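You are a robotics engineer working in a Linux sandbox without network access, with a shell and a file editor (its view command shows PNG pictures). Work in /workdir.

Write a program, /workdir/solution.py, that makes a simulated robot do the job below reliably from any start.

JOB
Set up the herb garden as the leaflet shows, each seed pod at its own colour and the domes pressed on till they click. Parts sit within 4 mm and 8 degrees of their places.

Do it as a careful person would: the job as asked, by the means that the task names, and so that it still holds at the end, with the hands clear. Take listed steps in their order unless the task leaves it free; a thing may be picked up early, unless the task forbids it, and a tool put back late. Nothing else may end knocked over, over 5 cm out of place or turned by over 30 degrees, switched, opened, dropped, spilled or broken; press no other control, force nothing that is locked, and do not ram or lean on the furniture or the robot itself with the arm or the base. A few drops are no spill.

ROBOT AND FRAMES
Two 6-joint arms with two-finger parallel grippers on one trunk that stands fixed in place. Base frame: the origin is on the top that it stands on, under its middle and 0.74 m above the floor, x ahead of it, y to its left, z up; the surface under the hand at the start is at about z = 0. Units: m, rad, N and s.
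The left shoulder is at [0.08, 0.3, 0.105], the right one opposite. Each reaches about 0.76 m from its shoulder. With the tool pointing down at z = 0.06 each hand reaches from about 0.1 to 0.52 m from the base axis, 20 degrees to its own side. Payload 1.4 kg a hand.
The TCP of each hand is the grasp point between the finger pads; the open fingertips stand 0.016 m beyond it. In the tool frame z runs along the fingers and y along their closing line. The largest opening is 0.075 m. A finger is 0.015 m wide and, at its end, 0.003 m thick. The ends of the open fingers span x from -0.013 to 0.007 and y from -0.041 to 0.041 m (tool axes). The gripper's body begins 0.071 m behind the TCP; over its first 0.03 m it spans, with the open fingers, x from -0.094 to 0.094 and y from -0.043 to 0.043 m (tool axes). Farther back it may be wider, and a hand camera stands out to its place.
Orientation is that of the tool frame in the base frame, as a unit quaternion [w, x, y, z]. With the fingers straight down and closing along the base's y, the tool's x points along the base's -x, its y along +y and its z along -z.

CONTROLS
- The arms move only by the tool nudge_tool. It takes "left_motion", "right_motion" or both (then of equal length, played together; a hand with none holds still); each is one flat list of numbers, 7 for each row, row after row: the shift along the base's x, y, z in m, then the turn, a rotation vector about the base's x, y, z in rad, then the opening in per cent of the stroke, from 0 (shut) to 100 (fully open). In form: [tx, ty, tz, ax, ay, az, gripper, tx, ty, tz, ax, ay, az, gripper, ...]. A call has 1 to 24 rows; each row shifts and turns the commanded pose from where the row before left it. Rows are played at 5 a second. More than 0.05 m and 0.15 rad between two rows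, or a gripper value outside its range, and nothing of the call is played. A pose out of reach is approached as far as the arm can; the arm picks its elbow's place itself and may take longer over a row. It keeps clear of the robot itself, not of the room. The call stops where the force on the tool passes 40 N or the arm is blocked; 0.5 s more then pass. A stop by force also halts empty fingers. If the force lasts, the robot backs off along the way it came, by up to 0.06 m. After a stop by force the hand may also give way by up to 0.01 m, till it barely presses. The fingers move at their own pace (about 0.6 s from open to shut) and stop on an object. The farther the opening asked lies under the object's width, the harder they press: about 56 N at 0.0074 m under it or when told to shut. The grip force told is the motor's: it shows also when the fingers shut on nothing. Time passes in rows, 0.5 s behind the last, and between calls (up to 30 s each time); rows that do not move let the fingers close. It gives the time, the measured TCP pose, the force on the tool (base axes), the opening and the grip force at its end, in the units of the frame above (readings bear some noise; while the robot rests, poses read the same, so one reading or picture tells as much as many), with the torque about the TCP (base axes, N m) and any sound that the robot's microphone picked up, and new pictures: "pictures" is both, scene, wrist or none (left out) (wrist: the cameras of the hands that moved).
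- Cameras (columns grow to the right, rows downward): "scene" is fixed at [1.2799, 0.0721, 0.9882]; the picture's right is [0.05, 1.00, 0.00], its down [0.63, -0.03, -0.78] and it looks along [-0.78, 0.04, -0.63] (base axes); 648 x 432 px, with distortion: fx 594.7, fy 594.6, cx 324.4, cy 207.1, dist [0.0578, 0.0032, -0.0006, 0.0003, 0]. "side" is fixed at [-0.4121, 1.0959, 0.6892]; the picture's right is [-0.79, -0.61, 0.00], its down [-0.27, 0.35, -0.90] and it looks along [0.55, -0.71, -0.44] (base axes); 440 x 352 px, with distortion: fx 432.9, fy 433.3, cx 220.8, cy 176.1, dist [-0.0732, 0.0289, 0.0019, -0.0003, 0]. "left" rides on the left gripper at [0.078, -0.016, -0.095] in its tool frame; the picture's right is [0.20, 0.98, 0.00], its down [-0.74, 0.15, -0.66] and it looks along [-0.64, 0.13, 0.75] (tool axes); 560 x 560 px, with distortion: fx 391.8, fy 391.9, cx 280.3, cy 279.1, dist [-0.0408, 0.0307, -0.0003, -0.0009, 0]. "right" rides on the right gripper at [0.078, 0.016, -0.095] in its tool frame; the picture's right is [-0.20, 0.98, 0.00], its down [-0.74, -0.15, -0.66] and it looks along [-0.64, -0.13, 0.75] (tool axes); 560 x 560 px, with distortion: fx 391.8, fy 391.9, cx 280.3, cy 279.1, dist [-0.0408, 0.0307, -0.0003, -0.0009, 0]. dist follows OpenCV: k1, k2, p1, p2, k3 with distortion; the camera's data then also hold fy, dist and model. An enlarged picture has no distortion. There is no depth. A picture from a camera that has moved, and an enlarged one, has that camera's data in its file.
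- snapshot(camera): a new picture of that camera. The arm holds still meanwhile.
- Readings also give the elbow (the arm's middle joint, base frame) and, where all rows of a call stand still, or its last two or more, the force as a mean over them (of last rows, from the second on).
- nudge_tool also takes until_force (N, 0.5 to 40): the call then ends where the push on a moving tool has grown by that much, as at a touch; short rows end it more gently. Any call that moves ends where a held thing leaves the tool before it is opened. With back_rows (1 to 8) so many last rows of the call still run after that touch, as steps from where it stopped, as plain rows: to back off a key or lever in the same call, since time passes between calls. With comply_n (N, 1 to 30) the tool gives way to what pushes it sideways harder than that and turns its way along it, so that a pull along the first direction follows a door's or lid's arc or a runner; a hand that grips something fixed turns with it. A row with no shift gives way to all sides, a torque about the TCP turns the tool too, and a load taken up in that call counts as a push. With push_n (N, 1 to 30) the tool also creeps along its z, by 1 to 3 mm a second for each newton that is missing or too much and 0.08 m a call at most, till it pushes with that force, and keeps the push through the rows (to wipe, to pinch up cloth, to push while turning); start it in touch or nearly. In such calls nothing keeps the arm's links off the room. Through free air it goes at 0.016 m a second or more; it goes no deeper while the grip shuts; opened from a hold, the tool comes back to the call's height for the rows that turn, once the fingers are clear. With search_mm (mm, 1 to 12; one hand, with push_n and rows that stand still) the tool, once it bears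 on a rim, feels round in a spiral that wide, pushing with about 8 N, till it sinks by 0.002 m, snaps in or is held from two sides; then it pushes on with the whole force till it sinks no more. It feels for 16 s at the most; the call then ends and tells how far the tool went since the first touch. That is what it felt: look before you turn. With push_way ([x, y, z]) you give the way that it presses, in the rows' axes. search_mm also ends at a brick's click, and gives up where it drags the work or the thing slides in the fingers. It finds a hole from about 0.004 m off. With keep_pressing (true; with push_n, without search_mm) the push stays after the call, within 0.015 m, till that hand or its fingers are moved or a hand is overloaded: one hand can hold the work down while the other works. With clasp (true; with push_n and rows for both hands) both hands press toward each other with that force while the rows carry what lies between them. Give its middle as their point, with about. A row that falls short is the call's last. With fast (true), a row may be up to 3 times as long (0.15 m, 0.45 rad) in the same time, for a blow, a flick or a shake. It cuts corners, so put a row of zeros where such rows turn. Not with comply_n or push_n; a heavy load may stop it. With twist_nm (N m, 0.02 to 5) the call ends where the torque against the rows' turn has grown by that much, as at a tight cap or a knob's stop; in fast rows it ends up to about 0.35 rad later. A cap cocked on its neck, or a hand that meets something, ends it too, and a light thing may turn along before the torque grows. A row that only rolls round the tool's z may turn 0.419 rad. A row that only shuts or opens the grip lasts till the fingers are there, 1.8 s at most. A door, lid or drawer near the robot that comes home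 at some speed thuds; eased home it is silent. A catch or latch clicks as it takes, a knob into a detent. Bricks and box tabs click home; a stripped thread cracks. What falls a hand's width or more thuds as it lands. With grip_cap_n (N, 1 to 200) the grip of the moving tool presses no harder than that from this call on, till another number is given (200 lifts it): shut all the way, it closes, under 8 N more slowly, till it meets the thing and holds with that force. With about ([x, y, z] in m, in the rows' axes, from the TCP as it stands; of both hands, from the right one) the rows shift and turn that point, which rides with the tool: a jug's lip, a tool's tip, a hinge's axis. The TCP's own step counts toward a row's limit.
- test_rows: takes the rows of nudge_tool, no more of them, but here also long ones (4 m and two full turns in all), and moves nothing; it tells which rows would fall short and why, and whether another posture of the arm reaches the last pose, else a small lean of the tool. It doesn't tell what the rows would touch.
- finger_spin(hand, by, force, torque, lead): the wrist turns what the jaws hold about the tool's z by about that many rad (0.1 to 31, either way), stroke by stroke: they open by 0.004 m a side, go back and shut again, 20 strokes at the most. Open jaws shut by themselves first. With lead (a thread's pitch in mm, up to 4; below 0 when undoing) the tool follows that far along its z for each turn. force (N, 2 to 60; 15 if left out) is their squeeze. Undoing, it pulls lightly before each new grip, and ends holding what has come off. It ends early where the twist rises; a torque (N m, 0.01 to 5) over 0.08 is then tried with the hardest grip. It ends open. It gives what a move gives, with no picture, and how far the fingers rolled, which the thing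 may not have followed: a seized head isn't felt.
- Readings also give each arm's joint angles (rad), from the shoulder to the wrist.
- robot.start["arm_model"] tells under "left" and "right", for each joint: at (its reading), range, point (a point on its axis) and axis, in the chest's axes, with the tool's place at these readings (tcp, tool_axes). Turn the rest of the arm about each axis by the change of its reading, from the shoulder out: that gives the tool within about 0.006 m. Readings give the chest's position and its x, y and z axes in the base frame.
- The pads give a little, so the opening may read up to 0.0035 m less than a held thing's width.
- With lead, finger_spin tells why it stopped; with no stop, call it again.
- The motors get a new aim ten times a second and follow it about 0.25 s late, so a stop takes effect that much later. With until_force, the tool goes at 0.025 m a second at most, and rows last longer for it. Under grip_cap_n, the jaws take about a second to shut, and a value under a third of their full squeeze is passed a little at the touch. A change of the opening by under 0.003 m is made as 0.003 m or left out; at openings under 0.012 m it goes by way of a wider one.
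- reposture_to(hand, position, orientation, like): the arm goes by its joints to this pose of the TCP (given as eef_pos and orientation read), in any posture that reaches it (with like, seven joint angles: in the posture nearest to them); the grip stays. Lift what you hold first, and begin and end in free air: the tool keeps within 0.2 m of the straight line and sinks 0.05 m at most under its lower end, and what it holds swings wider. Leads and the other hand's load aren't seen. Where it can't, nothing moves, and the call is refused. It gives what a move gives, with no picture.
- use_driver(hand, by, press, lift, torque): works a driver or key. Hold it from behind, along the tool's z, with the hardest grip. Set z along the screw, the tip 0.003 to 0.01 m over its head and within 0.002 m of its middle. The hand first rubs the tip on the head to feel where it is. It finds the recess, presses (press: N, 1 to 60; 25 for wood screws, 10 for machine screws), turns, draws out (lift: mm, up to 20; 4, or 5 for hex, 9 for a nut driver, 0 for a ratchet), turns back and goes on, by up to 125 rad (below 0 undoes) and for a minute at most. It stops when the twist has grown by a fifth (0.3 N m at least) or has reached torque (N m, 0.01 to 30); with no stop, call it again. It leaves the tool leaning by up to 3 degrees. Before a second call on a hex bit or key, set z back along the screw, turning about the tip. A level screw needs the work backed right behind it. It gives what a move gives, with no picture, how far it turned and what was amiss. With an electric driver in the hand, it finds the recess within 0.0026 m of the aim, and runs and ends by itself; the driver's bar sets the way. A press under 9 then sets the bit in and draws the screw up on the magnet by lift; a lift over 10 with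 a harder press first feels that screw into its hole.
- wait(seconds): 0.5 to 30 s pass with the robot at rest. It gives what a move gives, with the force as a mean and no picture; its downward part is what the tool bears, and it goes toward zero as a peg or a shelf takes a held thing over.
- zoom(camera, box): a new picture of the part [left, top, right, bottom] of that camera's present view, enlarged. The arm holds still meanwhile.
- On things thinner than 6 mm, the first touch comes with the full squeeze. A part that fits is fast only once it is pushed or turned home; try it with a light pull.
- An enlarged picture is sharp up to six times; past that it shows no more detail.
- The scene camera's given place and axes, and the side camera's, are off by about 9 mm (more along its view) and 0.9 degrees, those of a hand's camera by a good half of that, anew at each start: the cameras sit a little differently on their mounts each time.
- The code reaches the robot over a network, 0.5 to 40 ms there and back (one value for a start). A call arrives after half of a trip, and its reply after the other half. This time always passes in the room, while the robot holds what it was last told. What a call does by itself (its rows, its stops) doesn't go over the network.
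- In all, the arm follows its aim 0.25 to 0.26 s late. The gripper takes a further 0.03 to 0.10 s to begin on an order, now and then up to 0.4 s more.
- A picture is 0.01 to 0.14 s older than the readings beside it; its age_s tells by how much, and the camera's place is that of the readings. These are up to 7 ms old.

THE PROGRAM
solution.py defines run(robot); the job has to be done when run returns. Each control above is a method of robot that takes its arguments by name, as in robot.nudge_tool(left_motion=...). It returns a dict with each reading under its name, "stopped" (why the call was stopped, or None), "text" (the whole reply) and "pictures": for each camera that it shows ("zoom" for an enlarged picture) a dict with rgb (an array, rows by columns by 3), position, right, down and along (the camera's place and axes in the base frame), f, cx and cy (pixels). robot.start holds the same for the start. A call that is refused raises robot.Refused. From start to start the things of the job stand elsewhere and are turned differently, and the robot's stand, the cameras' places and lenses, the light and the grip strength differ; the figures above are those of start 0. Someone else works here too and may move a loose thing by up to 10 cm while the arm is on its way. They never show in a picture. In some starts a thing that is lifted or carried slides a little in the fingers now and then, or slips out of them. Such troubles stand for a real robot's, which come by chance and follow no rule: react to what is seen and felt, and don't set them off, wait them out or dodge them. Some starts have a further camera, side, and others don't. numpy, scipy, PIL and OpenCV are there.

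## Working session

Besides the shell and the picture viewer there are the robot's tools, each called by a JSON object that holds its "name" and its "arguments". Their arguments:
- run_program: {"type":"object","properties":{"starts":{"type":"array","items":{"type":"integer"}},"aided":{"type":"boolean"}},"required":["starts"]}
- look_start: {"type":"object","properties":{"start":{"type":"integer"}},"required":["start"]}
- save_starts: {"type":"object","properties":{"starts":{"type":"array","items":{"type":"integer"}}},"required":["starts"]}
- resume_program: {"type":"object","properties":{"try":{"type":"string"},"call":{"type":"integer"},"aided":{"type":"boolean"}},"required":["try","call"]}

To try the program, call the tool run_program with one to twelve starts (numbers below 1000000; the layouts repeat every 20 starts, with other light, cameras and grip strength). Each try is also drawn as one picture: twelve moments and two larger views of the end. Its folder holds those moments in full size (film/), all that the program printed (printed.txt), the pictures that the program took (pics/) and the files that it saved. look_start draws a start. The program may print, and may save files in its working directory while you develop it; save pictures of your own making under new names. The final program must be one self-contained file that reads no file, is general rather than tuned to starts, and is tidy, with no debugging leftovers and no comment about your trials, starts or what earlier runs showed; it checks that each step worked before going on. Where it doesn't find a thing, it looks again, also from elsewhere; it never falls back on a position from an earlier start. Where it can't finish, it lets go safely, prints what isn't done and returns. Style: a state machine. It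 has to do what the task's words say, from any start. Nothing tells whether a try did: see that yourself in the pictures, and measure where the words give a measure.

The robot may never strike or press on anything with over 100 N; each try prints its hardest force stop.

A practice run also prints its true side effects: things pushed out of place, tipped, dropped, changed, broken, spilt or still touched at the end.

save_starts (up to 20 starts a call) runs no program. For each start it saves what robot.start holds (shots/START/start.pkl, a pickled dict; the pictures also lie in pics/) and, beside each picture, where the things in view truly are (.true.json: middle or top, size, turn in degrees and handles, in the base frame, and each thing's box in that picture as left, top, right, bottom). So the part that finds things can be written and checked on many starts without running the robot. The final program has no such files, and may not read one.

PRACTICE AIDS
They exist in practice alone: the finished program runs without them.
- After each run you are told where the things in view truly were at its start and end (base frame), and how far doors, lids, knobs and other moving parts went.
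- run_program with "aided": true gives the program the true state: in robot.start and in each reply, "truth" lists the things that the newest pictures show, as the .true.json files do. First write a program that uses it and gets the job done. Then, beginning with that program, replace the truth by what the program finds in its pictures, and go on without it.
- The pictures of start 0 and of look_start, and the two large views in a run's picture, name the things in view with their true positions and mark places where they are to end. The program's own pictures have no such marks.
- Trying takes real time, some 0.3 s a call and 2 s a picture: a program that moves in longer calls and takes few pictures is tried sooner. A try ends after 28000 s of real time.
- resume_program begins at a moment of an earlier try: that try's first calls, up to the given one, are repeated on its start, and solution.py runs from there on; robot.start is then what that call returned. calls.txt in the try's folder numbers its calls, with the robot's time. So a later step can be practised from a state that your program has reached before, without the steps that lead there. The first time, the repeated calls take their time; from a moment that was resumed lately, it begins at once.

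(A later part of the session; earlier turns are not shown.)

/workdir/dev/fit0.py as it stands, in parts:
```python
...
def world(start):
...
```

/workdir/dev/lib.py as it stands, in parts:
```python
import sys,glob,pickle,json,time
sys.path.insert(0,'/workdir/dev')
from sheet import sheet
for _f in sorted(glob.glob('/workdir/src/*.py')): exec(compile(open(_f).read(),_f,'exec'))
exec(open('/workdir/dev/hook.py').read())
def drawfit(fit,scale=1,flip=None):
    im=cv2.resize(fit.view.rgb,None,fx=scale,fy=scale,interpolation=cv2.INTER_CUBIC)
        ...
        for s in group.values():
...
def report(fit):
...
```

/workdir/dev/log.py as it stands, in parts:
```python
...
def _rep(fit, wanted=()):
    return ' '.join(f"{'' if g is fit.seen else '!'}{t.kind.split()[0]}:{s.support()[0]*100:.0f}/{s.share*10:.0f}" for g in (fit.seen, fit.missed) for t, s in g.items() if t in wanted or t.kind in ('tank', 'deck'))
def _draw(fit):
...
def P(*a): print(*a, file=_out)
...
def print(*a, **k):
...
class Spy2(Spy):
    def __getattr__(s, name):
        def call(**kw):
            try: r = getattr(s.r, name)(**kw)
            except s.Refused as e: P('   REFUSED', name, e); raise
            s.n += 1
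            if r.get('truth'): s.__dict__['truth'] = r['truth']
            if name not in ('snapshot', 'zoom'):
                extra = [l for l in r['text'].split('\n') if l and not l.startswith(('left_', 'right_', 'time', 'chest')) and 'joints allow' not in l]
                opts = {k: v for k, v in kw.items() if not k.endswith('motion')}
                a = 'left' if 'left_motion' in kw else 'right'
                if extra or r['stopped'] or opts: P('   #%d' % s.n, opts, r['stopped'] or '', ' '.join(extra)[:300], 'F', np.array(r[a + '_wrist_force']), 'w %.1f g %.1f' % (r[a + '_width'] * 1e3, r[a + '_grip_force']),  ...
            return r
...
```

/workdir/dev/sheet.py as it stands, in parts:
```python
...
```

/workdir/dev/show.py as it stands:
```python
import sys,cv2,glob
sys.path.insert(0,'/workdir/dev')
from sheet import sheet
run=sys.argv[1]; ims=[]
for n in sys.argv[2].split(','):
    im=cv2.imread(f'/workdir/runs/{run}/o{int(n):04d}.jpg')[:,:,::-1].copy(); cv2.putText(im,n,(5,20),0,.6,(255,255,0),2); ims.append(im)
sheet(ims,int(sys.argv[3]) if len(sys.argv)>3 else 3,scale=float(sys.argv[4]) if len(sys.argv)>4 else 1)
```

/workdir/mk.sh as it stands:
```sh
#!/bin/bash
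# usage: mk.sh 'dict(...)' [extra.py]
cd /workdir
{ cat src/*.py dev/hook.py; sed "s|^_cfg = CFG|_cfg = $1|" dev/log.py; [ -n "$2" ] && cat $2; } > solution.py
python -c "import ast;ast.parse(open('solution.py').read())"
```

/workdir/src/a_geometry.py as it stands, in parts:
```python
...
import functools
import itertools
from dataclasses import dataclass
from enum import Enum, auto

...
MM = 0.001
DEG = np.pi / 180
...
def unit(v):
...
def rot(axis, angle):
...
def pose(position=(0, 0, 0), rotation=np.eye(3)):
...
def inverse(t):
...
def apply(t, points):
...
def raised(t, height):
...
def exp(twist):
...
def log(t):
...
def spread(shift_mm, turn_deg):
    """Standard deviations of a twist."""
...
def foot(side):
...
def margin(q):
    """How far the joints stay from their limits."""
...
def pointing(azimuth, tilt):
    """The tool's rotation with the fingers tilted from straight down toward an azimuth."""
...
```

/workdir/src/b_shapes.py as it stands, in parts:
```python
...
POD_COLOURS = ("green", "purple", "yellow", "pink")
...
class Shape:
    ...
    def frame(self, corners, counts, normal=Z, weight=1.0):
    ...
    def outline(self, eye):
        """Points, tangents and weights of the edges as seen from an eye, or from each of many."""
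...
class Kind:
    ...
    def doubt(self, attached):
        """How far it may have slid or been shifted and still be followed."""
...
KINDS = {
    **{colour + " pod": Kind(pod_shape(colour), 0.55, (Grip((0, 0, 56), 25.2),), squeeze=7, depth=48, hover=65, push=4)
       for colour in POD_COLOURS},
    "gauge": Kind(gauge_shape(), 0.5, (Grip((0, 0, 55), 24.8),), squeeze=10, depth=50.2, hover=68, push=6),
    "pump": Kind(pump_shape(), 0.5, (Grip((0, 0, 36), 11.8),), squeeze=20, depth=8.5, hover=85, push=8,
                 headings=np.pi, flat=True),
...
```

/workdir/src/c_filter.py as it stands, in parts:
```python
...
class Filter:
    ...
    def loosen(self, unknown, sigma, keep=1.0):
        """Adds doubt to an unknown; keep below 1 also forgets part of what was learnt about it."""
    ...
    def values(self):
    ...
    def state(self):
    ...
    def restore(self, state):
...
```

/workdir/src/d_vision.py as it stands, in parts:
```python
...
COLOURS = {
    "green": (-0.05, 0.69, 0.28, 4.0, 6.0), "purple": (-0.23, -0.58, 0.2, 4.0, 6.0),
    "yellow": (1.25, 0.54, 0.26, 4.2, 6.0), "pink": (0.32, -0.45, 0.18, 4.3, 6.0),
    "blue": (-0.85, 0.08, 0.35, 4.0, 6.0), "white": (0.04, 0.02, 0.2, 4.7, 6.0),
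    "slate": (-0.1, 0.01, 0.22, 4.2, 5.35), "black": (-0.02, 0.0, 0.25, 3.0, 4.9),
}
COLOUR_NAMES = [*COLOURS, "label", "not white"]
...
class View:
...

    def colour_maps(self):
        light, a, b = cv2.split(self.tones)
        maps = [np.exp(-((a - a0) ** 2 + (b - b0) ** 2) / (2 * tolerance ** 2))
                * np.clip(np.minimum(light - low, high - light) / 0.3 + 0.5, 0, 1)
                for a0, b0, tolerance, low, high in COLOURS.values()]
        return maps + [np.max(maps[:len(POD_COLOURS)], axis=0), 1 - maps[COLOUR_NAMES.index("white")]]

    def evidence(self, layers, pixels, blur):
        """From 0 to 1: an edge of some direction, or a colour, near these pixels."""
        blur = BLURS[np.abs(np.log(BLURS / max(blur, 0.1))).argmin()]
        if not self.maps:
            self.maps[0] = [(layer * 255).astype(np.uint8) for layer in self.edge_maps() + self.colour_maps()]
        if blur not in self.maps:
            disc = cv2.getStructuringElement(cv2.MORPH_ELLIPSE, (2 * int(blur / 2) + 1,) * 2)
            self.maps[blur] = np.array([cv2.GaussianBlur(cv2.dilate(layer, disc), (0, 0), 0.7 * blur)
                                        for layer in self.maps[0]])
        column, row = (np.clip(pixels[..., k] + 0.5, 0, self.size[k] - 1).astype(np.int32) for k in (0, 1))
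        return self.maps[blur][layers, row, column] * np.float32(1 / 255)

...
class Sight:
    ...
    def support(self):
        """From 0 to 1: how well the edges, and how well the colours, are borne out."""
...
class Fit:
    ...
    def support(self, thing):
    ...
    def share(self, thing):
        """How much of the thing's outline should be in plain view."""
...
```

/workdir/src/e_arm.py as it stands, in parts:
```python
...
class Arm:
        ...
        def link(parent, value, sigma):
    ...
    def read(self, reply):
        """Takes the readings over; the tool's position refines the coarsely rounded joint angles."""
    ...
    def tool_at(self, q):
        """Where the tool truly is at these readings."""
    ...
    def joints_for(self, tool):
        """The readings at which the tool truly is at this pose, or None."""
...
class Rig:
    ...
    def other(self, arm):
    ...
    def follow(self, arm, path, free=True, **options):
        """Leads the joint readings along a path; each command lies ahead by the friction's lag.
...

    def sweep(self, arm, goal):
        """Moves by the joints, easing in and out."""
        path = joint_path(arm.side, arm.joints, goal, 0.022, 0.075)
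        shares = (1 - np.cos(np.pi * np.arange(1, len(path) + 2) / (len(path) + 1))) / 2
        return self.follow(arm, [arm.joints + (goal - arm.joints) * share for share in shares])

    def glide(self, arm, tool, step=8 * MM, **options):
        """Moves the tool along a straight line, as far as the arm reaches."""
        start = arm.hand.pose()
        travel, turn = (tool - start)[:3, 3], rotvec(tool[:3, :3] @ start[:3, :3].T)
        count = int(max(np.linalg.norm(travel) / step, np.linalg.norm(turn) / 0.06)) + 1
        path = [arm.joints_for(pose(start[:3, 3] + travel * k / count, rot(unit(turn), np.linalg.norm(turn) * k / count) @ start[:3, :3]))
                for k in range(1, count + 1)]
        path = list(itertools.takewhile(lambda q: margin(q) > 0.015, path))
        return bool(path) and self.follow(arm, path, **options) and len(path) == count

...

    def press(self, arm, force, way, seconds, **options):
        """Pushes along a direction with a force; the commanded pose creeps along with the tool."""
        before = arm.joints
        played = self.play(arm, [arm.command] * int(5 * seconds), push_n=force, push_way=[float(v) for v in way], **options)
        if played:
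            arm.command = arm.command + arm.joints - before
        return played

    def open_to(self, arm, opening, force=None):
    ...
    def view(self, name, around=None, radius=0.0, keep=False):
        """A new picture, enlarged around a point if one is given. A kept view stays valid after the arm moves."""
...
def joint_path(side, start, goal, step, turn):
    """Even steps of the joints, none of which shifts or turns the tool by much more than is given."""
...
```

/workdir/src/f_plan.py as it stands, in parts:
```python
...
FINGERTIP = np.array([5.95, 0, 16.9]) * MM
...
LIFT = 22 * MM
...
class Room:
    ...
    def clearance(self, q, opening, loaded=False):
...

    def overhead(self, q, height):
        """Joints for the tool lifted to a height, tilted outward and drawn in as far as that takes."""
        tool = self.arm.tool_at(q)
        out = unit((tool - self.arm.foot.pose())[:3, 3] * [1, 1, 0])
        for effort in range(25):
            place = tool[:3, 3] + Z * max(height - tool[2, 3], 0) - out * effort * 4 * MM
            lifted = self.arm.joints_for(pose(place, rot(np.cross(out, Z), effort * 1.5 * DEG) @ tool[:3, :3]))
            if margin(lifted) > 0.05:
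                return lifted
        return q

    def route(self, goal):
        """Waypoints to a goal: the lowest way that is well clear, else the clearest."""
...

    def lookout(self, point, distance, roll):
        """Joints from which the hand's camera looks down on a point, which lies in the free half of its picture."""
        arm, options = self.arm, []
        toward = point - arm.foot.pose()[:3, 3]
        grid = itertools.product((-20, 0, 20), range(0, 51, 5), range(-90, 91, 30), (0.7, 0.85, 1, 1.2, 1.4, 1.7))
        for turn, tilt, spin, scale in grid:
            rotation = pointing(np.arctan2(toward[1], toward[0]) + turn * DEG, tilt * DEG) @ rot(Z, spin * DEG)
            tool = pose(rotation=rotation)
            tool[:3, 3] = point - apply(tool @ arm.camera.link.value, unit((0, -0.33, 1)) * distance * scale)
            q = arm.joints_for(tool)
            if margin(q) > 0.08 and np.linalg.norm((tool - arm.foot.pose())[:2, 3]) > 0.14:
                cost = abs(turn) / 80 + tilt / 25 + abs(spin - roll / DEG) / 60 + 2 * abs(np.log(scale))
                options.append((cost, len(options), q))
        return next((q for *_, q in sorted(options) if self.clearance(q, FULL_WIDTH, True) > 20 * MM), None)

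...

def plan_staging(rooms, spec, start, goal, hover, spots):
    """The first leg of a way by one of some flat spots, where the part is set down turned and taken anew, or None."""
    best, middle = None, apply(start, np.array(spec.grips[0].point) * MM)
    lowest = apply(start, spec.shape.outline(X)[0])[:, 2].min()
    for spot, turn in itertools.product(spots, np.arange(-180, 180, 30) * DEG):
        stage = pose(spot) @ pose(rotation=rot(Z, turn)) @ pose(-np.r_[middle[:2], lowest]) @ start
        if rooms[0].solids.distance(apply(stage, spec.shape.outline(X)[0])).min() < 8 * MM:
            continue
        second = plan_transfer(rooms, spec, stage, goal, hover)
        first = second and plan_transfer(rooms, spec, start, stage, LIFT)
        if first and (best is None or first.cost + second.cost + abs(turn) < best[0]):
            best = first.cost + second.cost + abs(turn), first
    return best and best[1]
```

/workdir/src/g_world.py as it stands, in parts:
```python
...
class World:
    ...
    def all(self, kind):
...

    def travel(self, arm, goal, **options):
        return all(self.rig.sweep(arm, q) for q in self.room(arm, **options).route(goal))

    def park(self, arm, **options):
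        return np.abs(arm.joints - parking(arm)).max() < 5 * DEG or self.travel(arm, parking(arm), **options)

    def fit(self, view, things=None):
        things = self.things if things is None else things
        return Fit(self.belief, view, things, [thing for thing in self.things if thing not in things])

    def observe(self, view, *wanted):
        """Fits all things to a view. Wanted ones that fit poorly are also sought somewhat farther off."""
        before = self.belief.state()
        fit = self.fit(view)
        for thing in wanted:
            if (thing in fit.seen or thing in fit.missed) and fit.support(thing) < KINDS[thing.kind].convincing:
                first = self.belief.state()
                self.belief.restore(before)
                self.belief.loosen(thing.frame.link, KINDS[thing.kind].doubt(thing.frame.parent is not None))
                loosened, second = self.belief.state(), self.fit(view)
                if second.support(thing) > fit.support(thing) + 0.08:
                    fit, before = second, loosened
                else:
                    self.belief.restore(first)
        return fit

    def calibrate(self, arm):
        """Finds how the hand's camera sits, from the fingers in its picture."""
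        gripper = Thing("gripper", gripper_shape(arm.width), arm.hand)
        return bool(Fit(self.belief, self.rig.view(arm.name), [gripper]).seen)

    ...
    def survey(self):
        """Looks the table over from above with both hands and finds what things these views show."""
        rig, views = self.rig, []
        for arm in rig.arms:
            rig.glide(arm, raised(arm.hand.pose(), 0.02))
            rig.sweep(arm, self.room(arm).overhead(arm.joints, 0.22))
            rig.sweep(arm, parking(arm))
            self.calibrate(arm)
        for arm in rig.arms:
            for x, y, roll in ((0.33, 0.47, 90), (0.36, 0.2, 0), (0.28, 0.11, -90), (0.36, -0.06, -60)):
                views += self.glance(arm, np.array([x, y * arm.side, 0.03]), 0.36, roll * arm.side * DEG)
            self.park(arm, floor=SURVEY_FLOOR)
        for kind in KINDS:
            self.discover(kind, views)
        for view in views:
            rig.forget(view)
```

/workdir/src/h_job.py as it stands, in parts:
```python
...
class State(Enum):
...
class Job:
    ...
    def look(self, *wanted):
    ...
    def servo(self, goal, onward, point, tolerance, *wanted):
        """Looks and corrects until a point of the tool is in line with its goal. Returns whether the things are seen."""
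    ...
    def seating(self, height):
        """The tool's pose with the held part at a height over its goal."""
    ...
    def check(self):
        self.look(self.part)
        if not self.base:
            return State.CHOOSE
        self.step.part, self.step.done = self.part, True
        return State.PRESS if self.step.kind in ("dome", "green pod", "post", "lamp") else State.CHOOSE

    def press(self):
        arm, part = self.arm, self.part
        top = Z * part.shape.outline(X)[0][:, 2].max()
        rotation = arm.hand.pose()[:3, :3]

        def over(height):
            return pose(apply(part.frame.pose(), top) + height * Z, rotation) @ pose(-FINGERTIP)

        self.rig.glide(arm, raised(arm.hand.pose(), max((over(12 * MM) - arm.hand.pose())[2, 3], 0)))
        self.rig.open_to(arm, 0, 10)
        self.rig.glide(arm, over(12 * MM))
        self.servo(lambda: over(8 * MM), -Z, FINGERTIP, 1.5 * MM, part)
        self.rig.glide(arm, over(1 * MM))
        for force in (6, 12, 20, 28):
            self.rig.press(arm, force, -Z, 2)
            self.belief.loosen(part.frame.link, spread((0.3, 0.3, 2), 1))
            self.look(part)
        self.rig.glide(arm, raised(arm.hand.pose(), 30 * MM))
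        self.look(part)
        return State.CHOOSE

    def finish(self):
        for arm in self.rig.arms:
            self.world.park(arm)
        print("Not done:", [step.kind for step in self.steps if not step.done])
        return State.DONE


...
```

```bash
cd /workdir && grep -v settle runs/014_start1/log.txt | cut -c1-210
```

```text
CHOOSE n=217 t=339 
  plan right cost 3.5 tilt 30 az 30>60 (0, 0, 48.5)
REACH n=217 t=339 pot
  @220 pot:60/9 hand [-1.7 -1.3 37.1 0.1 -0.8 0.1]
  @222 pot:57/9 hand [-0. -0.3 -0.2 -0.1 0.3 -0.4]
GRASP n=222 t=349 pot
   #223 {'grip_cap_n': 7}   F [-0.2 -0.7  2.2] w 40.2 g 10.4 p [ 379.4 -167.    71.5]
  @224 pot:56/8 hand [-0.9 -0.2 0.4 -0.5 0.5 -0.2]
  @226 pot:70/8 hand [-0.9 -0.3 0.5 -0.6 0.5 -0.1]
CARRY n=226 t=354 pot
ALIGN n=229 t=362 pot
  @230 pot:70/8 tank:73/4 deck:58/4 hand [-0.9 -0.2 0.5 -0.5 0.7 -0.2] seat [-0.9 0.8 57.8 -1. 0.4 0.4]
  @232 pot:72/8 tank:66/4 deck:56/4 hand [-0.9 -0.2 0.5 -0.5 0.8 -0.2] seat [ 1.4 -0.8 49.2 -0.1 -0.2 0. ]
  @236 pot:71/8 tank:68/4 deck:57/4 hand [-0.9 -0.2 0.5 -0.5 0.8 -0.2] seat [ 1. -1.7 48.8 0.1 0. -0.2]
  @238 pot:68/8 tank:69/4 deck:58/4 hand [-0.9 -0.2 0.5 -0.5 0.8 -0.2] seat [-0.5 -0.1 45.4 -0.2 0.3 0.2]
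INSERT n=238 t=371 pot
   #239 {'until_force': 12}   F [2.6 2.7 0.7] w 40.2 g 9.6 p [288.2 143.3 102.5]
  @240 pot:65/5 tank:63/4 deck:55/5 hand [-0.9 -0.2 0.5 -0.5 0.8 -0.2] seat [-0.2 0.9 2.7 0.2 -0. 0.2]
   #241 {'push_n': 4, 'push_way': [-0.0, -0.0, -1.0]}   F [4.1 6.  6.4] w 40.2 g 10.5 p [288.8 145.   99.5]
  @242 pot:65/5 tank:61/4 deck:57/5 hand [-1.8 -0.3 1. -0.5 1.7 -0.2] seat [ 3. 2.3 0.2 0.4 -0.6 0.2]
RELEASE n=242 t=377 pot
CHECK n=244 t=381 pot
  @245 pot:62/6 tank:62/5 deck:58/5 hand [-9.2 0.1 32.1 -0.3 0.7 -0.3] seat [ 2.6 1.6 0.3 0.2 -0.6 0.1]
CHOOSE n=245 t=381 
  plan right cost 2.9 tilt 20 az 1>60 (0, 0, 48.5)
REACH n=245 t=381 pot
  @249 pot:60/9 hand [-0.3 -2.3 34.4 0.1 -0.6 0.1]
  @251 pot:62/9 hand [ 1.5 -1.5 41.2 0.2 0.1 0.1]
  @253 pot:61/9 hand [ 0.7 0.3 -1.9 -0.1 -0.1 0.1]
GRASP n=253 t=394 pot
   #254 {'grip_cap_n': 7}   F [-2.6  0.2  2.9] w 40.0 g 11.2 p [ 380.5 -228.2   68.5]
  @255 pot:52/7 hand [-2. -0.1 -2.4 -0.1 0.5 0.1]
  @257 pot:69/8 hand [-1.9 -0.1 -2.3 -0. -0.6 0. ]
CARRY n=257 t=398 pot
ALIGN n=259 t=404 pot
  @260 pot:65/8 tank:73/6 deck:67/5 hand [-2. -0.1 -2.1 0.1 -0.7 -0. ] seat [-2.7 -0.6 60.3 -0.7 0.1 0.1]
  @262 pot:65/7 tank:73/7 deck:69/5 hand [-2. -0.1 -2.1 0.1 -0.7 -0. ] seat [ 0.2 -0.3 59.9 0. -0. -0.1]
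  @264 pot:70/7 tank:75/7 deck:68/5 hand [-2. -0.1 -2.1 0.1 -0.7 -0. ] seat [ 2.4 1.4 49.7 0. -0.1 0.1]
  @269 pot:71/7 tank:74/7 deck:67/5 hand [-2. -0.1 -2.1 0.1 -0.7 -0. ] seat [-0.7 0. 46.1 0.3 0.3 0. ]
INSERT n=269 t=416 pot
   #270 {'until_force': 12}   F [4.  4.9 1.9] w 40.0 g 10.6 p [290.4  81.6  98.4]
  @271 pot:69/5 tank:73/5 deck:65/4 hand [-2. -0.1 -2.1 0.1 -0.7 -0. ] seat [0.6 1.5 2.8 0.2 0.2 0.1]
   #272 {'push_n': 4, 'push_way': [-0.0, -0.0, -1.0]}   F [4.7 6.4 5.7] w 40.0 g 10.8 p [290.3  81.6  96.6]
  @273 pot:69/5 tank:72/5 deck:67/4 hand [-2. -0.1 -2.1 0.1 -0.7 -0. ] seat [ 1.3 1.2 1.2 0.1 -0.6 0.1]
RELEASE n=273 t=422 pot
CHECK n=275 t=426 pot
  @276 pot:65/7 tank:70/6 deck:61/5 hand [-6. -0.6 28. 0.1 -1.4 0.1] seat [ 0.7 0.9 1.3 0.2 -0.6 0.1]
CHOOSE n=276 t=426 
  plan left cost 3.5 tilt 25 az -60>1 (0, 0, 56)
REACH n=276 t=426 green pod
  @281 green:70/10 hand [-1.7 10.3 31. -0.5 0.1 0.3]
  @285 green:69/10 hand [-0.8 -0. 38.2 -0. -0. 0.1]
  @287 green:73/10 hand [7.3 1.5 4.7 0. 1.2 0. ]
  @292 green:71/10 hand [ 3.6 0.3 1.8 0.1 0.9 -0. ]
  @294 green:73/10 hand [-0.2 -0.5 0.5 0.1 -0.2 -0.1]
GRASP n=294 t=463 green pod
   #295 {'grip_cap_n': 7}   F [-1.3  2.1  0.7] w 23.0 g 8.7 p [ 304.5 -164.9   79.5]
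  @296 green:60/8 hand [-1.1 0.4 -1.2 -0.2 0.2 0.1]
  @298 green:86/8 hand [ 0. 0.2 -2. -0.3 -1.5 0.2]
CARRY n=298 t=467 green pod
ALIGN n=301 t=476 green pod
  @302 green:89/8 pot:60/6 tank:66/3 deck:67/2 hand [ 0.4 0.2 -2.5 -0.3 -2. 0.2] seat [-3.1 5. 72.9 1.2 0.7 -0.3]
  @306 green:91/8 pot:65/6 tank:67/3 deck:70/2 hand [ 0.5 0.1 -2.6 -0.3 -2.1 0.2] seat [-0.2 1.7 65.5 -0.3 -0.3 0.2]
  @308 green:91/7 pot:64/6 tank:68/3 deck:66/2 hand [ 0.6 0.1 -2.8 -0.3 -2.1 0.2] seat [ 0.6 -1.3 48.9 1.1 0.4 -0.1]
  @313 green:87/8 pot:62/6 tank:71/3 deck:65/2 hand [ 0.7 0.1 -2.9 -0.3 -2.2 0.2] seat [-0.1 -0.5 52. 0. -0.2 -0.1]
INSERT n=313 t=491 green pod
   #314 {'until_force': 12}   F [1.4 0.9 2.2] w 22.9 g 8.4 p [293.7 271.2 109.9]
  @315 green:91/3 tank:78/3 deck:86/3 hand [ 0.8 0.1 -3. -0.4 -2.3 0.2] seat [ 1.5 -3.3 5.1 -0.1 -0.2 0. ]
   #316 {'push_n': 4, 'push_way': [-0.0, -0.0, -1.0]}   F [ 0.6 -0.9  8.1] w 22.9 g 7.1 p [293.8 271.8 104.4]
  @317 green:96/3 tank:78/3 deck:81/3 hand [ 0.6 0.1 -3. -0.3 -2.2 0.2] seat [ 1.8 -3.8 -0.3 -0.5 -0.2 0. ]
RELEASE n=317 t=497 green pod
CHECK n=319 t=501 green pod
  @320 green:81/5 tank:75/3 deck:83/3 hand [ 1.5 0.8 32.5 0.4 -4.2 -0.2] seat [ 1.8 -2.1 -1.4 -2.5 -0.6 0. ]
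PRESS n=320 t=501 green pod
   #322 {'grip_cap_n': 10}   F [ 0.8  1.1 -0.8] w 0.0 g 13.0 p [275.7 272.4 137.4]
  @324 green:80/4 tank:76/3 deck:73/2 hand [13.2 0.8 10.5 0. -5.1 -0.1] seat [ 1.9 -1.6 -1.2 -2.3 -0.8 0. ]
  @327 green:82/4 tank:75/3 deck:74/2 hand [11.6 -0.7 12.6 -0.2 -4.2 0.2] seat [ 2. -1.2 -1.1 -2. -1. 0. ]
   #329 {'push_n': 6, 'push_way': [-0.0, -0.0, -1.0]}   F [1.5 0.5 9.7] w 0.0 g 13.1 p [297.2 273.7 115. ]
  @330 green:69/4 tank:78/3 deck:73/2 hand [10.2 -0.6 3.7 -1. 0.1 0.3] seat [ 1.9 -1. 0.7 0.1 -0.7 0.1]
   #331 {'push_n': 12, 'push_way': [-0.0, -0.0, -1.0]}   F [-2.7  0.3 14.9] w 0.0 g 13.7 p [298.4 273.3 114.3]
  @332 green:81/4 tank:73/3 deck:76/2 hand [ 9.2 -0.8 3.8 -1.6 3.4 0.5] seat [ 1.9 -0.7 0.4 1.8 -0.2 0.1]
   #333 {'push_n': 20, 'push_way': [-0.0, -0.0, -1.0]}   F [-5.4  1.4 20.9] w 0.0 g 13.2 p [299.7 273.3 111.4]
  @334 green:85/4 tank:41/3 deck:70/2 hand [ 9.5 -0.9 3.2 -2.1 5.8 0.8] seat [ 1.8 -0.5 -0.2 2.7 -0. 0.1]
   #335 {'push_n': 28, 'push_way': [-0.0, -0.0, -1.0]} stopped in row 4 (left hand): the force on the tool passed its limit at 57 N (the readings are from after the stop); the commanded pose is now the measured
  @336 green:89/5 tank:74/3 deck:61/2 hand [ 18.3 0.7 -13.1 -1.8 6. 0.6] seat [ 1.8 -0.5 0.3 0.3 -0.7 0. ]
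   #337 {}  stops so far: 1, the hardest at 57 N F [-3.   1.7 -2.3] w 0.0 g 0.0 p [309.5 272.3 126.7]
  @338 green:90/5 tank:79/3 deck:51/2 hand [26.3 0.3 7.4 -1.9 4.1 0.6] seat [ 1.6 -0.4 0.3 0.4 -0.9 0. ]
CHOOSE n=338 t=523 
  plan left cost 3.0 tilt 10 az -61>-15 (0, 0, 56)
REACH n=338 t=523 purple pod
   #339 {}  stops so far: 1, the hardest at 57 N F [-3.9  5.  -2.6] w 39.0 g 0.1 p [302.1 -34.1 118.7]
  @340 purple:76/10 hand [-0. 0.3 39. 0.3 -0.3 -0.2]
   #341 {}  stops so far: 1, the hardest at 57 N F [0.8 1.1 3. ] w 39.0 g 0.0 p [305.  -42.2  80. ]
  @342 purple:74/10 hand [ 1.5 2.1 -0.2 -0.1 -0.1 -0.2]
   #343 {}  stops so far: 1, the hardest at 57 N F [0.2 0.  3.1] w 39.0 g 0.0 p [307.2 -39.5  80.8]
  @344 purple:72/10 hand [ 0.2 -1.5 0.8 0.1 0.5 0. ]
GRASP n=344 t=532 purple pod
   #345 {'grip_cap_n': 7}  stops so far: 1, the hardest at 57 N F [ 1.3 -0.6  3.4] w 23.1 g 9.6 p [306.7 -39.9  77.6]
  @346 purple:73/8 hand [-2.3 0.3 -0.8 1.1 1.9 -0.2]
   #347 {}  stops so far: 1, the hardest at 57 N F [-3.1  5.9 -3. ] w 23.1 g 9.5 p [306.6 -39.1  97.7]
  @348 purple:78/8 hand [-1.7 0.3 -1.4 1.2 0.9 -0.2]
CARRY n=348 t=536 purple pod
   #349 {}  stops so far: 1, the hardest at 57 N F [ 1.3  0.5 -3. ] w 23.1 g 9.2 p [300.6 -26.5 177.4]
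   #350 {}  stops so far: 1, the hardest at 57 N F [ 1.4 -1.7  2.1] w 23.1 g 9.3 p [290.1 207.4 177.2]
   #351 {}  stops so far: 1, the hardest at 57 N F [0.3 1.1 1.6] w 23.1 g 8.9 p [290.7 205.7 168.5]
ALIGN n=351 t=543 purple pod
  @352 purple:83/8 pot:54/6 tank:69/4 deck:54/5 hand [-1.4 0.2 -1.7 1.1 0.3 -0.2] seat [-2.2 -0.9 63.6 0.1 0.1 0.2]
   #353 {}  stops so far: 1, the hardest at 57 N F [ 3.  -2.3  2.3] w 23.1 g 9.0 p [290.6 207.8 160.8]
  @354 purple:85/8 pot:46/6 tank:66/4 deck:61/5 hand [-1.2 0.2 -1.9 1. 0. -0.2] seat [-1.4 -0.4 55.7 -0.6 -0.1 -0.3]
   #355 {}  stops so far: 1, the hardest at 57 N F [ 3.4 -0.3  1.9] w 23.1 g 8.8 p [292.1 208.3 156.9]
  @356 purple:87/8 pot:54/6 tank:66/4 deck:62/5 hand [-1.1 0.1 -2.1 1. -0.1 -0.2] seat [ 0.9 -0.3 52.3 -0.1 -0.2 0.1]
   #357 {}  stops so far: 1, the hardest at 57 N F [ 4.1 -0.5  3.2] w 23.1 g 8.5 p [292.3 207.4 158.4]
   #358 {}  stops so far: 1, the hardest at 57 N F [ 3.6 -0.8  2.1] w 23.1 g 9.2 p [291.5 207.6 156.8]
  @359 purple:86/8 pot:52/6 tank:65/4 deck:62/5 hand [-1. 0.1 -2.2 1. -0.2 -0.2] seat [-0.2 -0. 52. -0.1 0.1 -0.3]
INSERT n=359 t=551 purple pod
   #360 {'until_force': 12}  stops so far: 1, the hardest at 57 N F [0.7 0.3 3.7] w 23.1 g 9.0 p [292.1 206.5 105. ]
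  @361 purple:87/3 tank:73/4 deck:75/3 hand [-1. 0.1 -2.2 1. -0.1 -0.2] seat [-0.2 0. 0.4 0.8 0.2 -0.1]
   #362 {'push_n': 4, 'push_way': [-0.0, -0.0, -1.0]}  stops so far: 1, the hardest at 57 N F [ 2.7 -0.6  7.3] w 23.1 g 8.9 p [292.1 206.3 104.8]
  @363 purple:87/3 tank:72/4 deck:76/3 hand [-1.1 0.1 -2.3 1. -0.1 -0.2] seat [-0.2 -0.3 0.3 0.7 0.2 -0.1]
RELEASE n=363 t=557 purple pod
   #364 {}  stops so far: 1, the hardest at 57 N F [-0.7  0.1 -0.1] w 39.1 g 0.1 p [292.1 206.8 105.4]
   #365 {}  stops so far: 1, the hardest at 57 N F [ 0.4  0.2 -2.9] w 39.1 g 0.0 p [284.5 208.8 139.8]
CHECK n=365 t=561 purple pod
  @366 purple:92/5 tank:69/6 deck:78/4 hand [-1.7 -1.2 32.5 0.7 -0.9 -0.3] seat [-0.4 0.1 0.6 0. -0.5 -0.1]
CHOOSE n=366 t=561 
  plan right cost 3.7 tilt 30 az 15>60 (0, 0, 56)
REACH n=366 t=561 yellow pod
   #367 {}  stops so far: 1, the hardest at 57 N F [ 0.8 -1.6 -3. ] w 39.1 g 0.0 p [251.8 437.5 250.7]
   #368 {}  stops so far: 1, the hardest at 57 N F [ 3.9 -0.7  2.7] w 40.0 g 0.1 p [ 289.3 -232.3  114.6]
  @369 yellow:75/10 hand [ 4.3 -0.3 37. 0.4 -0.3 0. ]
   #370 {}  stops so far: 1, the hardest at 57 N F [0.2 1.  2.7] w 40.0 g 0.1 p [ 284.7 -233.6  110.4]
   #371 {}  stops so far: 1, the hardest at 57 N F [0.3 1.7 2. ] w 40.0 g 0.0 p [ 284.8 -233.4  114.1]
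  @372 yellow:75/10 hand [ 0.1 -1.2 38.7 0.5 -0.3 0.3]
   #373 {}  stops so far: 1, the hardest at 57 N F [0.5 0.3 3.3] w 40.0 g 0.2 p [ 306.9 -228.9   81. ]
  @374 !yellow:79/10 hand [ 3.9 0.2 -1.3 -0.1 -0.1 -0.4]
GRASP n=374 t=574 yellow pod
   #375 {'grip_cap_n': 7}  stops so far: 1, the hardest at 57 N F [ 1.4 -0.9  1.8] w 22.7 g 10.2 p [ 306.7 -228.8   79.3]
  @376 !yellow:75/9 hand [ 3.9 0.2 -1.3 -0.1 -0.1 -0.4]
   #377 {}  stops so far: 1, the hardest at 57 N F [-0.9  0.3 -2.6] w 22.7 g 10.3 p [ 304.  -231.1  105.4]
  @378 !yellow:87/9 hand [ 3.9 0.2 -1.3 -0.1 -0.1 -0.4]
FINISH n=378 t=579 yellow pod
   #379 {}  stops so far: 1, the hardest at 57 N F [-1.2  3.3 -5. ] w 22.7 g 10.8 p [ 250.4 -431.4  243.4]
Not done: ['yellow pod', 'pink pod', 'dome', 'dome', 'dome', 'dome', 'post', 'lamp']
real 440
```

```bash
cd /workdir && sed -i "s/and 'joints allow' not in l\]/and 'joints allow' not in l and 'stops so far' not in l]/" dev/log.py && python dev/show.py 014_start1 330,334,336,369,374,378 3 0.8
```

```text
(no output)
```

View /workdir/pics/a.png

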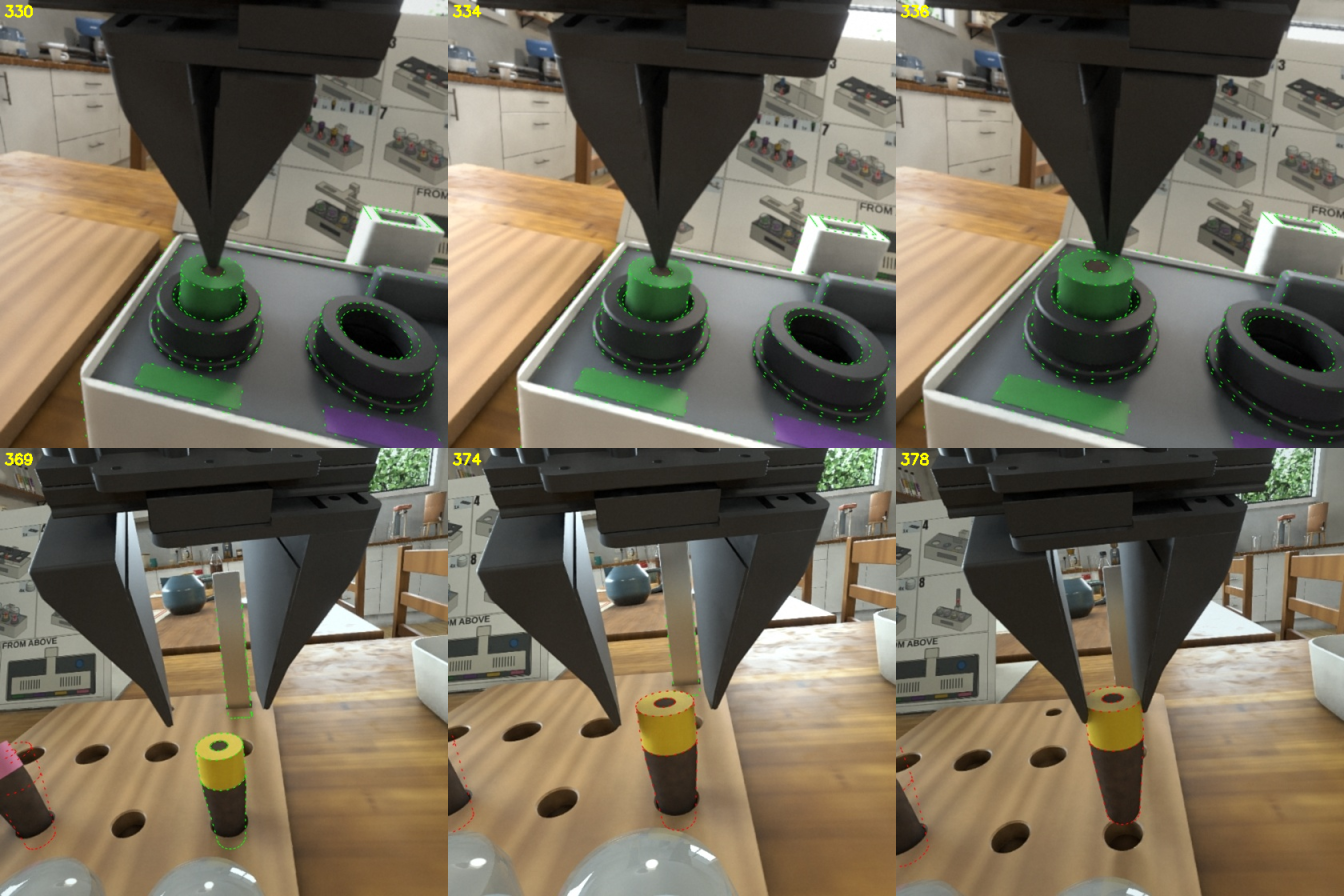

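```bash
cd /workdir && sed -n '/n=276 t=426 green/,/GRASP n=294/p' runs/014_start1/log.txt | cut -c1-150; grep '#335' runs/014_start1/log.txt | cut -c300-; python dev/show.py 014_start1 281,287,294,298,340,342 3 0.8
```

```text
REACH n=276 t=426 green pod
  @281 green:70/10 hand [-1.7 10.3 31. -0.5 0.1 0.3]
   settle True [4.8 3.6 0.8]
  @285 green:69/10 hand [-0.8 -0. 38.2 -0. -0. 0.1]
  @287 green:73/10 hand [7.3 1.5 4.7 0. 1.2 0. ]
   settle True [6.3 4.  3.  4. ]
  @292 green:71/10 hand [ 3.6 0.3 1.8 0.1 0.9 -0. ]
   settle True [0.5]
  @294 green:73/10 hand [-0.2 -0.5 0.5 0.1 -0.2 -0.1]
GRASP n=294 t=463 green pod
tool passed its limit at 57 N (the readings are from after the stop); the commanded pose is now the measured one F [-1.5  1.8  0.2] w 0.0 g 0.1 p [312.6 271.8 105.4]
```

View /workdir/pics/a.png

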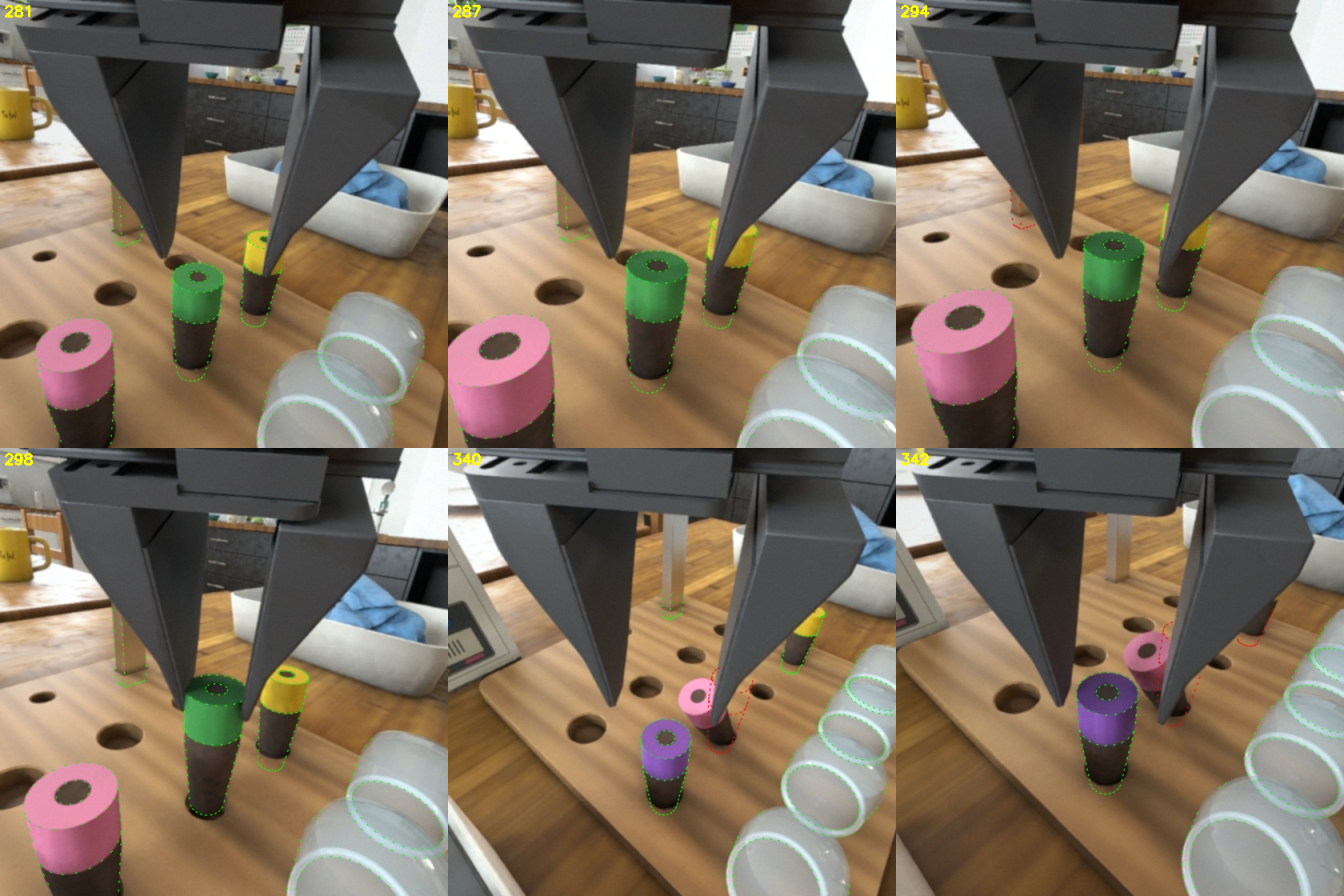

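```bash
cd /workdir && cat > dev/r1.py <<'E'
exec(open('/workdir/dev/lib.py').read())
job,_,_=pickle.load(open('runs/014_start1/j0313_INSERT.pkl','rb'))
j0,_,_=pickle.load(open('runs/014_start1/j0276_CHOOSE.pkl','rb'))
arm=job.arm; goal=arm.joints_for(job.seating(job.plan.hover))
start=j0.world.all('green pod')[0].frame.pose()
arm.chain.joints=arm.joints_for(raised(start,LIFT)@inverse(job.part.frame.link.value))
room=job.world.room(arm); q=arm.joints
for b in room.route(goal):
    print([(round(room.clearance(x,arm.opening,True)*1e3),*np.round((arm.tool_at(x)@job.part.frame.link.value)[:3,3]*1e3).astype(int).tolist()) for x in joint_path(arm.side,q,b,.025,.2)]); q=b
E
python dev/r1.py
```

```text
[(24, 301, -163, 44), (32, 300, -161, 62), (32, 299, -159, 79)]
[(18, 314, -139, 87), (24, 327, -118, 93), (31, 339, -97, 100), (37, 349, -75, 106), (42, 358, -53, 111), (46, 365, -31, 115), (44, 370, -8, 119), (46, 374, 15, 123), (44, 376, 37, 125), (38, 377, 60, 127), (39, 376, 82, 129), (40, 374, 103, 130), (25, 370, 124, 130), (23, 366, 144, 129), (22, 359, 164, 128), (20, 352, 183, 126), (18, 344, 200, 123), (20, 335, 217, 120), (26, 325, 233, 115), (24, 314, 248, 111), (19, 303, 261, 105), (13, 291, 274, 99)]
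```

```bash
cd /workdir && cat > dev/sub.py <<'E'
def sub(f,a,b,n=1):
    f=f if '/' in f else next(p for p in __import__('glob').glob('/workdir/src/*.py') if p.split('/')[-1].startswith(f))
    s=open(f).read(); assert s.count(a)>=1,(f,a); assert n==0 or s.count(a)==1,('many',f,a); open(f,'w').write(s.replace(a,b))
def between(f,a,b,new):
    f=f if '/' in f else next(p for p in __import__('glob').glob('/workdir/src/*.py') if p.split('/')[-1].startswith(f))
    s=open(f).read(); i=s.index(a); j=s.index(b,i+1) if b else len(s); open(f,'w').write(s[:i]+new+s[j:])
E
python - <<'E'
exec(open('/workdir/dev/sub.py').read())
between('f','    def overhead(','    def lookout(','''    def climb(self, q, height):
        """Waypoints that lift the tool to a height: straight up while the arm reaches, then tilting and drawing in."""
        tool, path, effort = self.arm.tool_at(q), [q], 0
        out = unit((tool - self.arm.foot.pose())[:3, 3] * [1, 1, 0])
        lifts = list(np.arange(height - tool[2, 3], 0, -20 * MM))
        while lifts and effort < 30:
            place = tool[:3, 3] + Z * lifts[-1] - out * effort * 3 * MM
            lifted = self.arm.joints_for(pose(place, rot(np.cross(out, Z), effort * 1.5 * DEG) @ tool[:3, :3]))
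            if margin(lifted) > 0.05:
                path.append(lifted)
                lifts.pop()
            else:
                effort += 1
        return path

    def route(self, goal):
        """The legs of a way up, across and down to a goal, at the height that is clearest for its length."""
        arm, options = self.arm, []
        opening = max(arm.opening, arm.width)
        for height in (0, 0.12, 0.15, 0.175, 0.2, 0.23, 0.26, 0.3, 0.34):
            up, down = self.climb(arm.joints, height), self.climb(goal, height)[::-1]
            stops = up + down
            gaps = np.array([self.clearance(q, opening, True) for a, b in zip(stops, stops[1:])
                             for q in joint_path(arm.side, a, b, 0.012, 0.07)])
            cost = (np.maximum(1 - gaps / (30 * MM), 0) ** 3 + 0.003).sum()
            options.append((cost, height, [leg for leg in (up[1:], down[:1], down[1:]) if leg]))
        return min(options)[2]

''')
between('e','    def sweep(','    def glide(','''    def sweep(self, arm, *stops):
        """Moves by the joints through some waypoints, easing in and out."""
        path = [arm.joints]
        for stop in stops:
            path += joint_path(arm.side, path[-1], stop, 0.0044, 0.015)
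        count = len(path) // 5 + 2
        shares = (1 - np.cos(np.pi * np.arange(1, count + 1) / count)) / 2
        return self.follow(arm, [path[round(share * (len(path) - 1))] for share in shares])

''')
between('g','    def travel(','    def park(','''    def travel(self, arm, goal, **options):
        """Goes along a route; where a leg falls short, it makes up for that before the next one."""
        legs = self.room(arm, **options).route(goal)
        for leg in legs:
            if not self.rig.sweep(arm, *leg):
                return False
            if leg is not legs[-1] and np.linalg.norm((arm.hand.pose() - arm.tool_at(leg[-1]))[:3, 3]) > 8 * MM:
                self.rig.sweep(arm, leg[-1])
        return True

''')
sub('g','''            rig.glide(arm, raised(arm.hand.pose(), 0.02))
            rig.sweep(arm, self.room(arm).overhead(arm.joints, 0.22))
''','''            rig.sweep(arm, *self.room(arm).climb(arm.joints, 0.22))
''')
between('g','    def observe(','    def calibrate(','''    def observe(self, view, *wanted):
        """Fits all things to a view. Wanted ones that fit poorly are also sought somewhat farther off."""
        before = self.belief.state()
        fit = self.fit(view)
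        for thing, scale in itertools.product(wanted, (1, 2.2)):
            if fit.share(thing) and fit.support(thing) < KINDS[thing.kind].convincing:
                first = self.belief.state()
                self.belief.restore(before)
                self.belief.loosen(thing.frame.link, scale * KINDS[thing.kind].doubt(thing.frame.parent is not None))
                loosened, second = self.belief.state(), self.fit(view)
                if second.support(thing) > fit.support(thing) + 0.08:
                    fit, before = second, loosened
                else:
                    self.belief.restore(first)
        return fit

''')
between('d','    def colour_maps(','    def evidence(','''    def colour_maps(self):
        """How well each pixel matches each colour; a strong colour may also show deeper than it is listed."""
        (light, a, b), maps = cv2.split(self.tones), []
        for a0, b0, tolerance, low, high in COLOURS.values():
            depth = math.hypot(a0, b0)
            scale = np.maximum(np.hypot(a, b) / depth, 1) if depth > 0.4 else 1
            maps.append(np.exp(-((a / scale - a0) ** 2 + (b / scale - b0) ** 2) / (2 * tolerance ** 2))
                        * np.clip(np.minimum(light - low, high - light) / 0.3 + 0.5, 0, 1))
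        return maps + [np.max(maps[:len(POD_COLOURS)], axis=0), 1 - maps[COLOUR_NAMES.index("white")]]

''')
sub('a','import itertools\n','import itertools\nimport math\n')
E
cat > dev/col.py <<'E'
exec(open('/workdir/dev/lib.py').read())
from PIL import Image
fs=sorted(glob.glob('runs/014_start1/pics/*.png')); print(len(fs),fs[:3],fs[-3:])
E
python dev/col.py
```

```text
62 ['runs/014_start1/pics/253_left.png', 'runs/014_start1/pics/257_right.png', 'runs/014_start1/pics/259_right.png'] ['runs/014_start1/pics/420_right.png', 'runs/014_start1/pics/422_right.png', 'runs/014_start1/pics/424_right.png']
```

```bash
cd /workdir && python - <<'E'
exec(open('/workdir/dev/sub.py').read())
between('h','    def press(','    def finish(','''    def press(self):
        part = self.part
        top = Z * part.shape.outline(X)[0][:, 2].max()
        arm, rotation = plan_press([self.world.room(arm) for arm in self.rig.arms], apply(part.frame.pose(), top))
        self.plan.arm = arm

        def over(height):
            return pose(apply(part.frame.pose(), top) + height * Z, rotation) @ pose(-FINGERTIP)

        self.world.park(self.rig.other(arm))
        self.world.travel(arm, arm.joints_for(over(25 * MM)))
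        self.rig.open_to(arm, 0, 10)
        self.servo(lambda: over(10 * MM), -Z, FINGERTIP, 1.5 * MM, part)
        self.rig.glide(arm, over(1 * MM))
        for force in (6, 10, 14, 18, 22):
            self.rig.press(arm, force, -Z, 2)
            self.belief.loosen(part.frame.link, spread((0.3, 0.3, 2), 1))
            self.look(part)
            print("tip", apply(inverse(part.frame.pose()) @ arm.hand.pose(), FINGERTIP) / MM)
            if "click" in self.rig.reply["text"]:
                break
        self.rig.glide(arm, raised(arm.hand.pose(), 30 * MM))
        self.look(part)
        return State.CHOOSE

''')
sub('h','in ("dome", "green pod", "post", "lamp")','in ("dome",)')
sub('f','def plan_staging(','''def plan_press(rooms, point):
    """The arm and the tool's rotation, as upright as may be, for pressing a point with the shut fingertips."""
    options = []
    for room, tilt, azimuth in itertools.product(rooms, np.arange(-10, 61, 5) * DEG, np.arange(-90, 91, 15) * DEG):
        rotation = pointing(azimuth, tilt)
        cost = room.effort(pose(point + 10 * MM * Z, rotation) @ pose(-FINGERTIP), 0.0, 15 * MM)
        options.append((cost + abs(tilt + 5 * DEG) / (10 * DEG), len(options), room.arm, rotation))
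    return min(options)[2:]


def plan_staging(''')
s=open('/workdir/dev/log.py').read()
s=s.replace("""{s.support()[0]*100:.0f}/{s.share*10:.0f}" """,""" {s.support()[0]*100:.0f}/{s.share*10:.0f}{'' if s.support()[1] > .45 else 'c%.0f' % (s.support()[1]*100)}" """.lstrip())
s=s.replace("""                if extra or r['stopped'] or opts: P('   #%d' % s.n, opts, r['stopped'] or '', ' '.join(extra)[:300],""","""                if extra or r['stopped'] or opts: P('   #%d' % s.n, ' '.join(f'{k[:6]}={v}' for k, v in opts.items() if k != 'push_way'), ' '.join(extra)[:200], {k: v for k, v in r.items() if not k.startswith(('left_', 'right_', 'time', 'chest', 'text', 'pictures', 'stopped', 'truth')) and 'joints allow' not in k and 'stops so' not in k} or '',""")
open('/workdir/dev/log.py','w').write(s)
E
./mk.sh "dict(draw=1,save=('CHOOSE','INSERT','PRESS'),stop=14,load='/workdir/runs/014_start1/j0366_CHOOSE.pkl')"; python dev/r1.py 2>&1 | tail -2 | cut -c1-100
```

```text
                       ~~~~~~~~~~~~~~^~~
ValueError: operands could not be broadcast together with shapes (6,) (3,3) 
```

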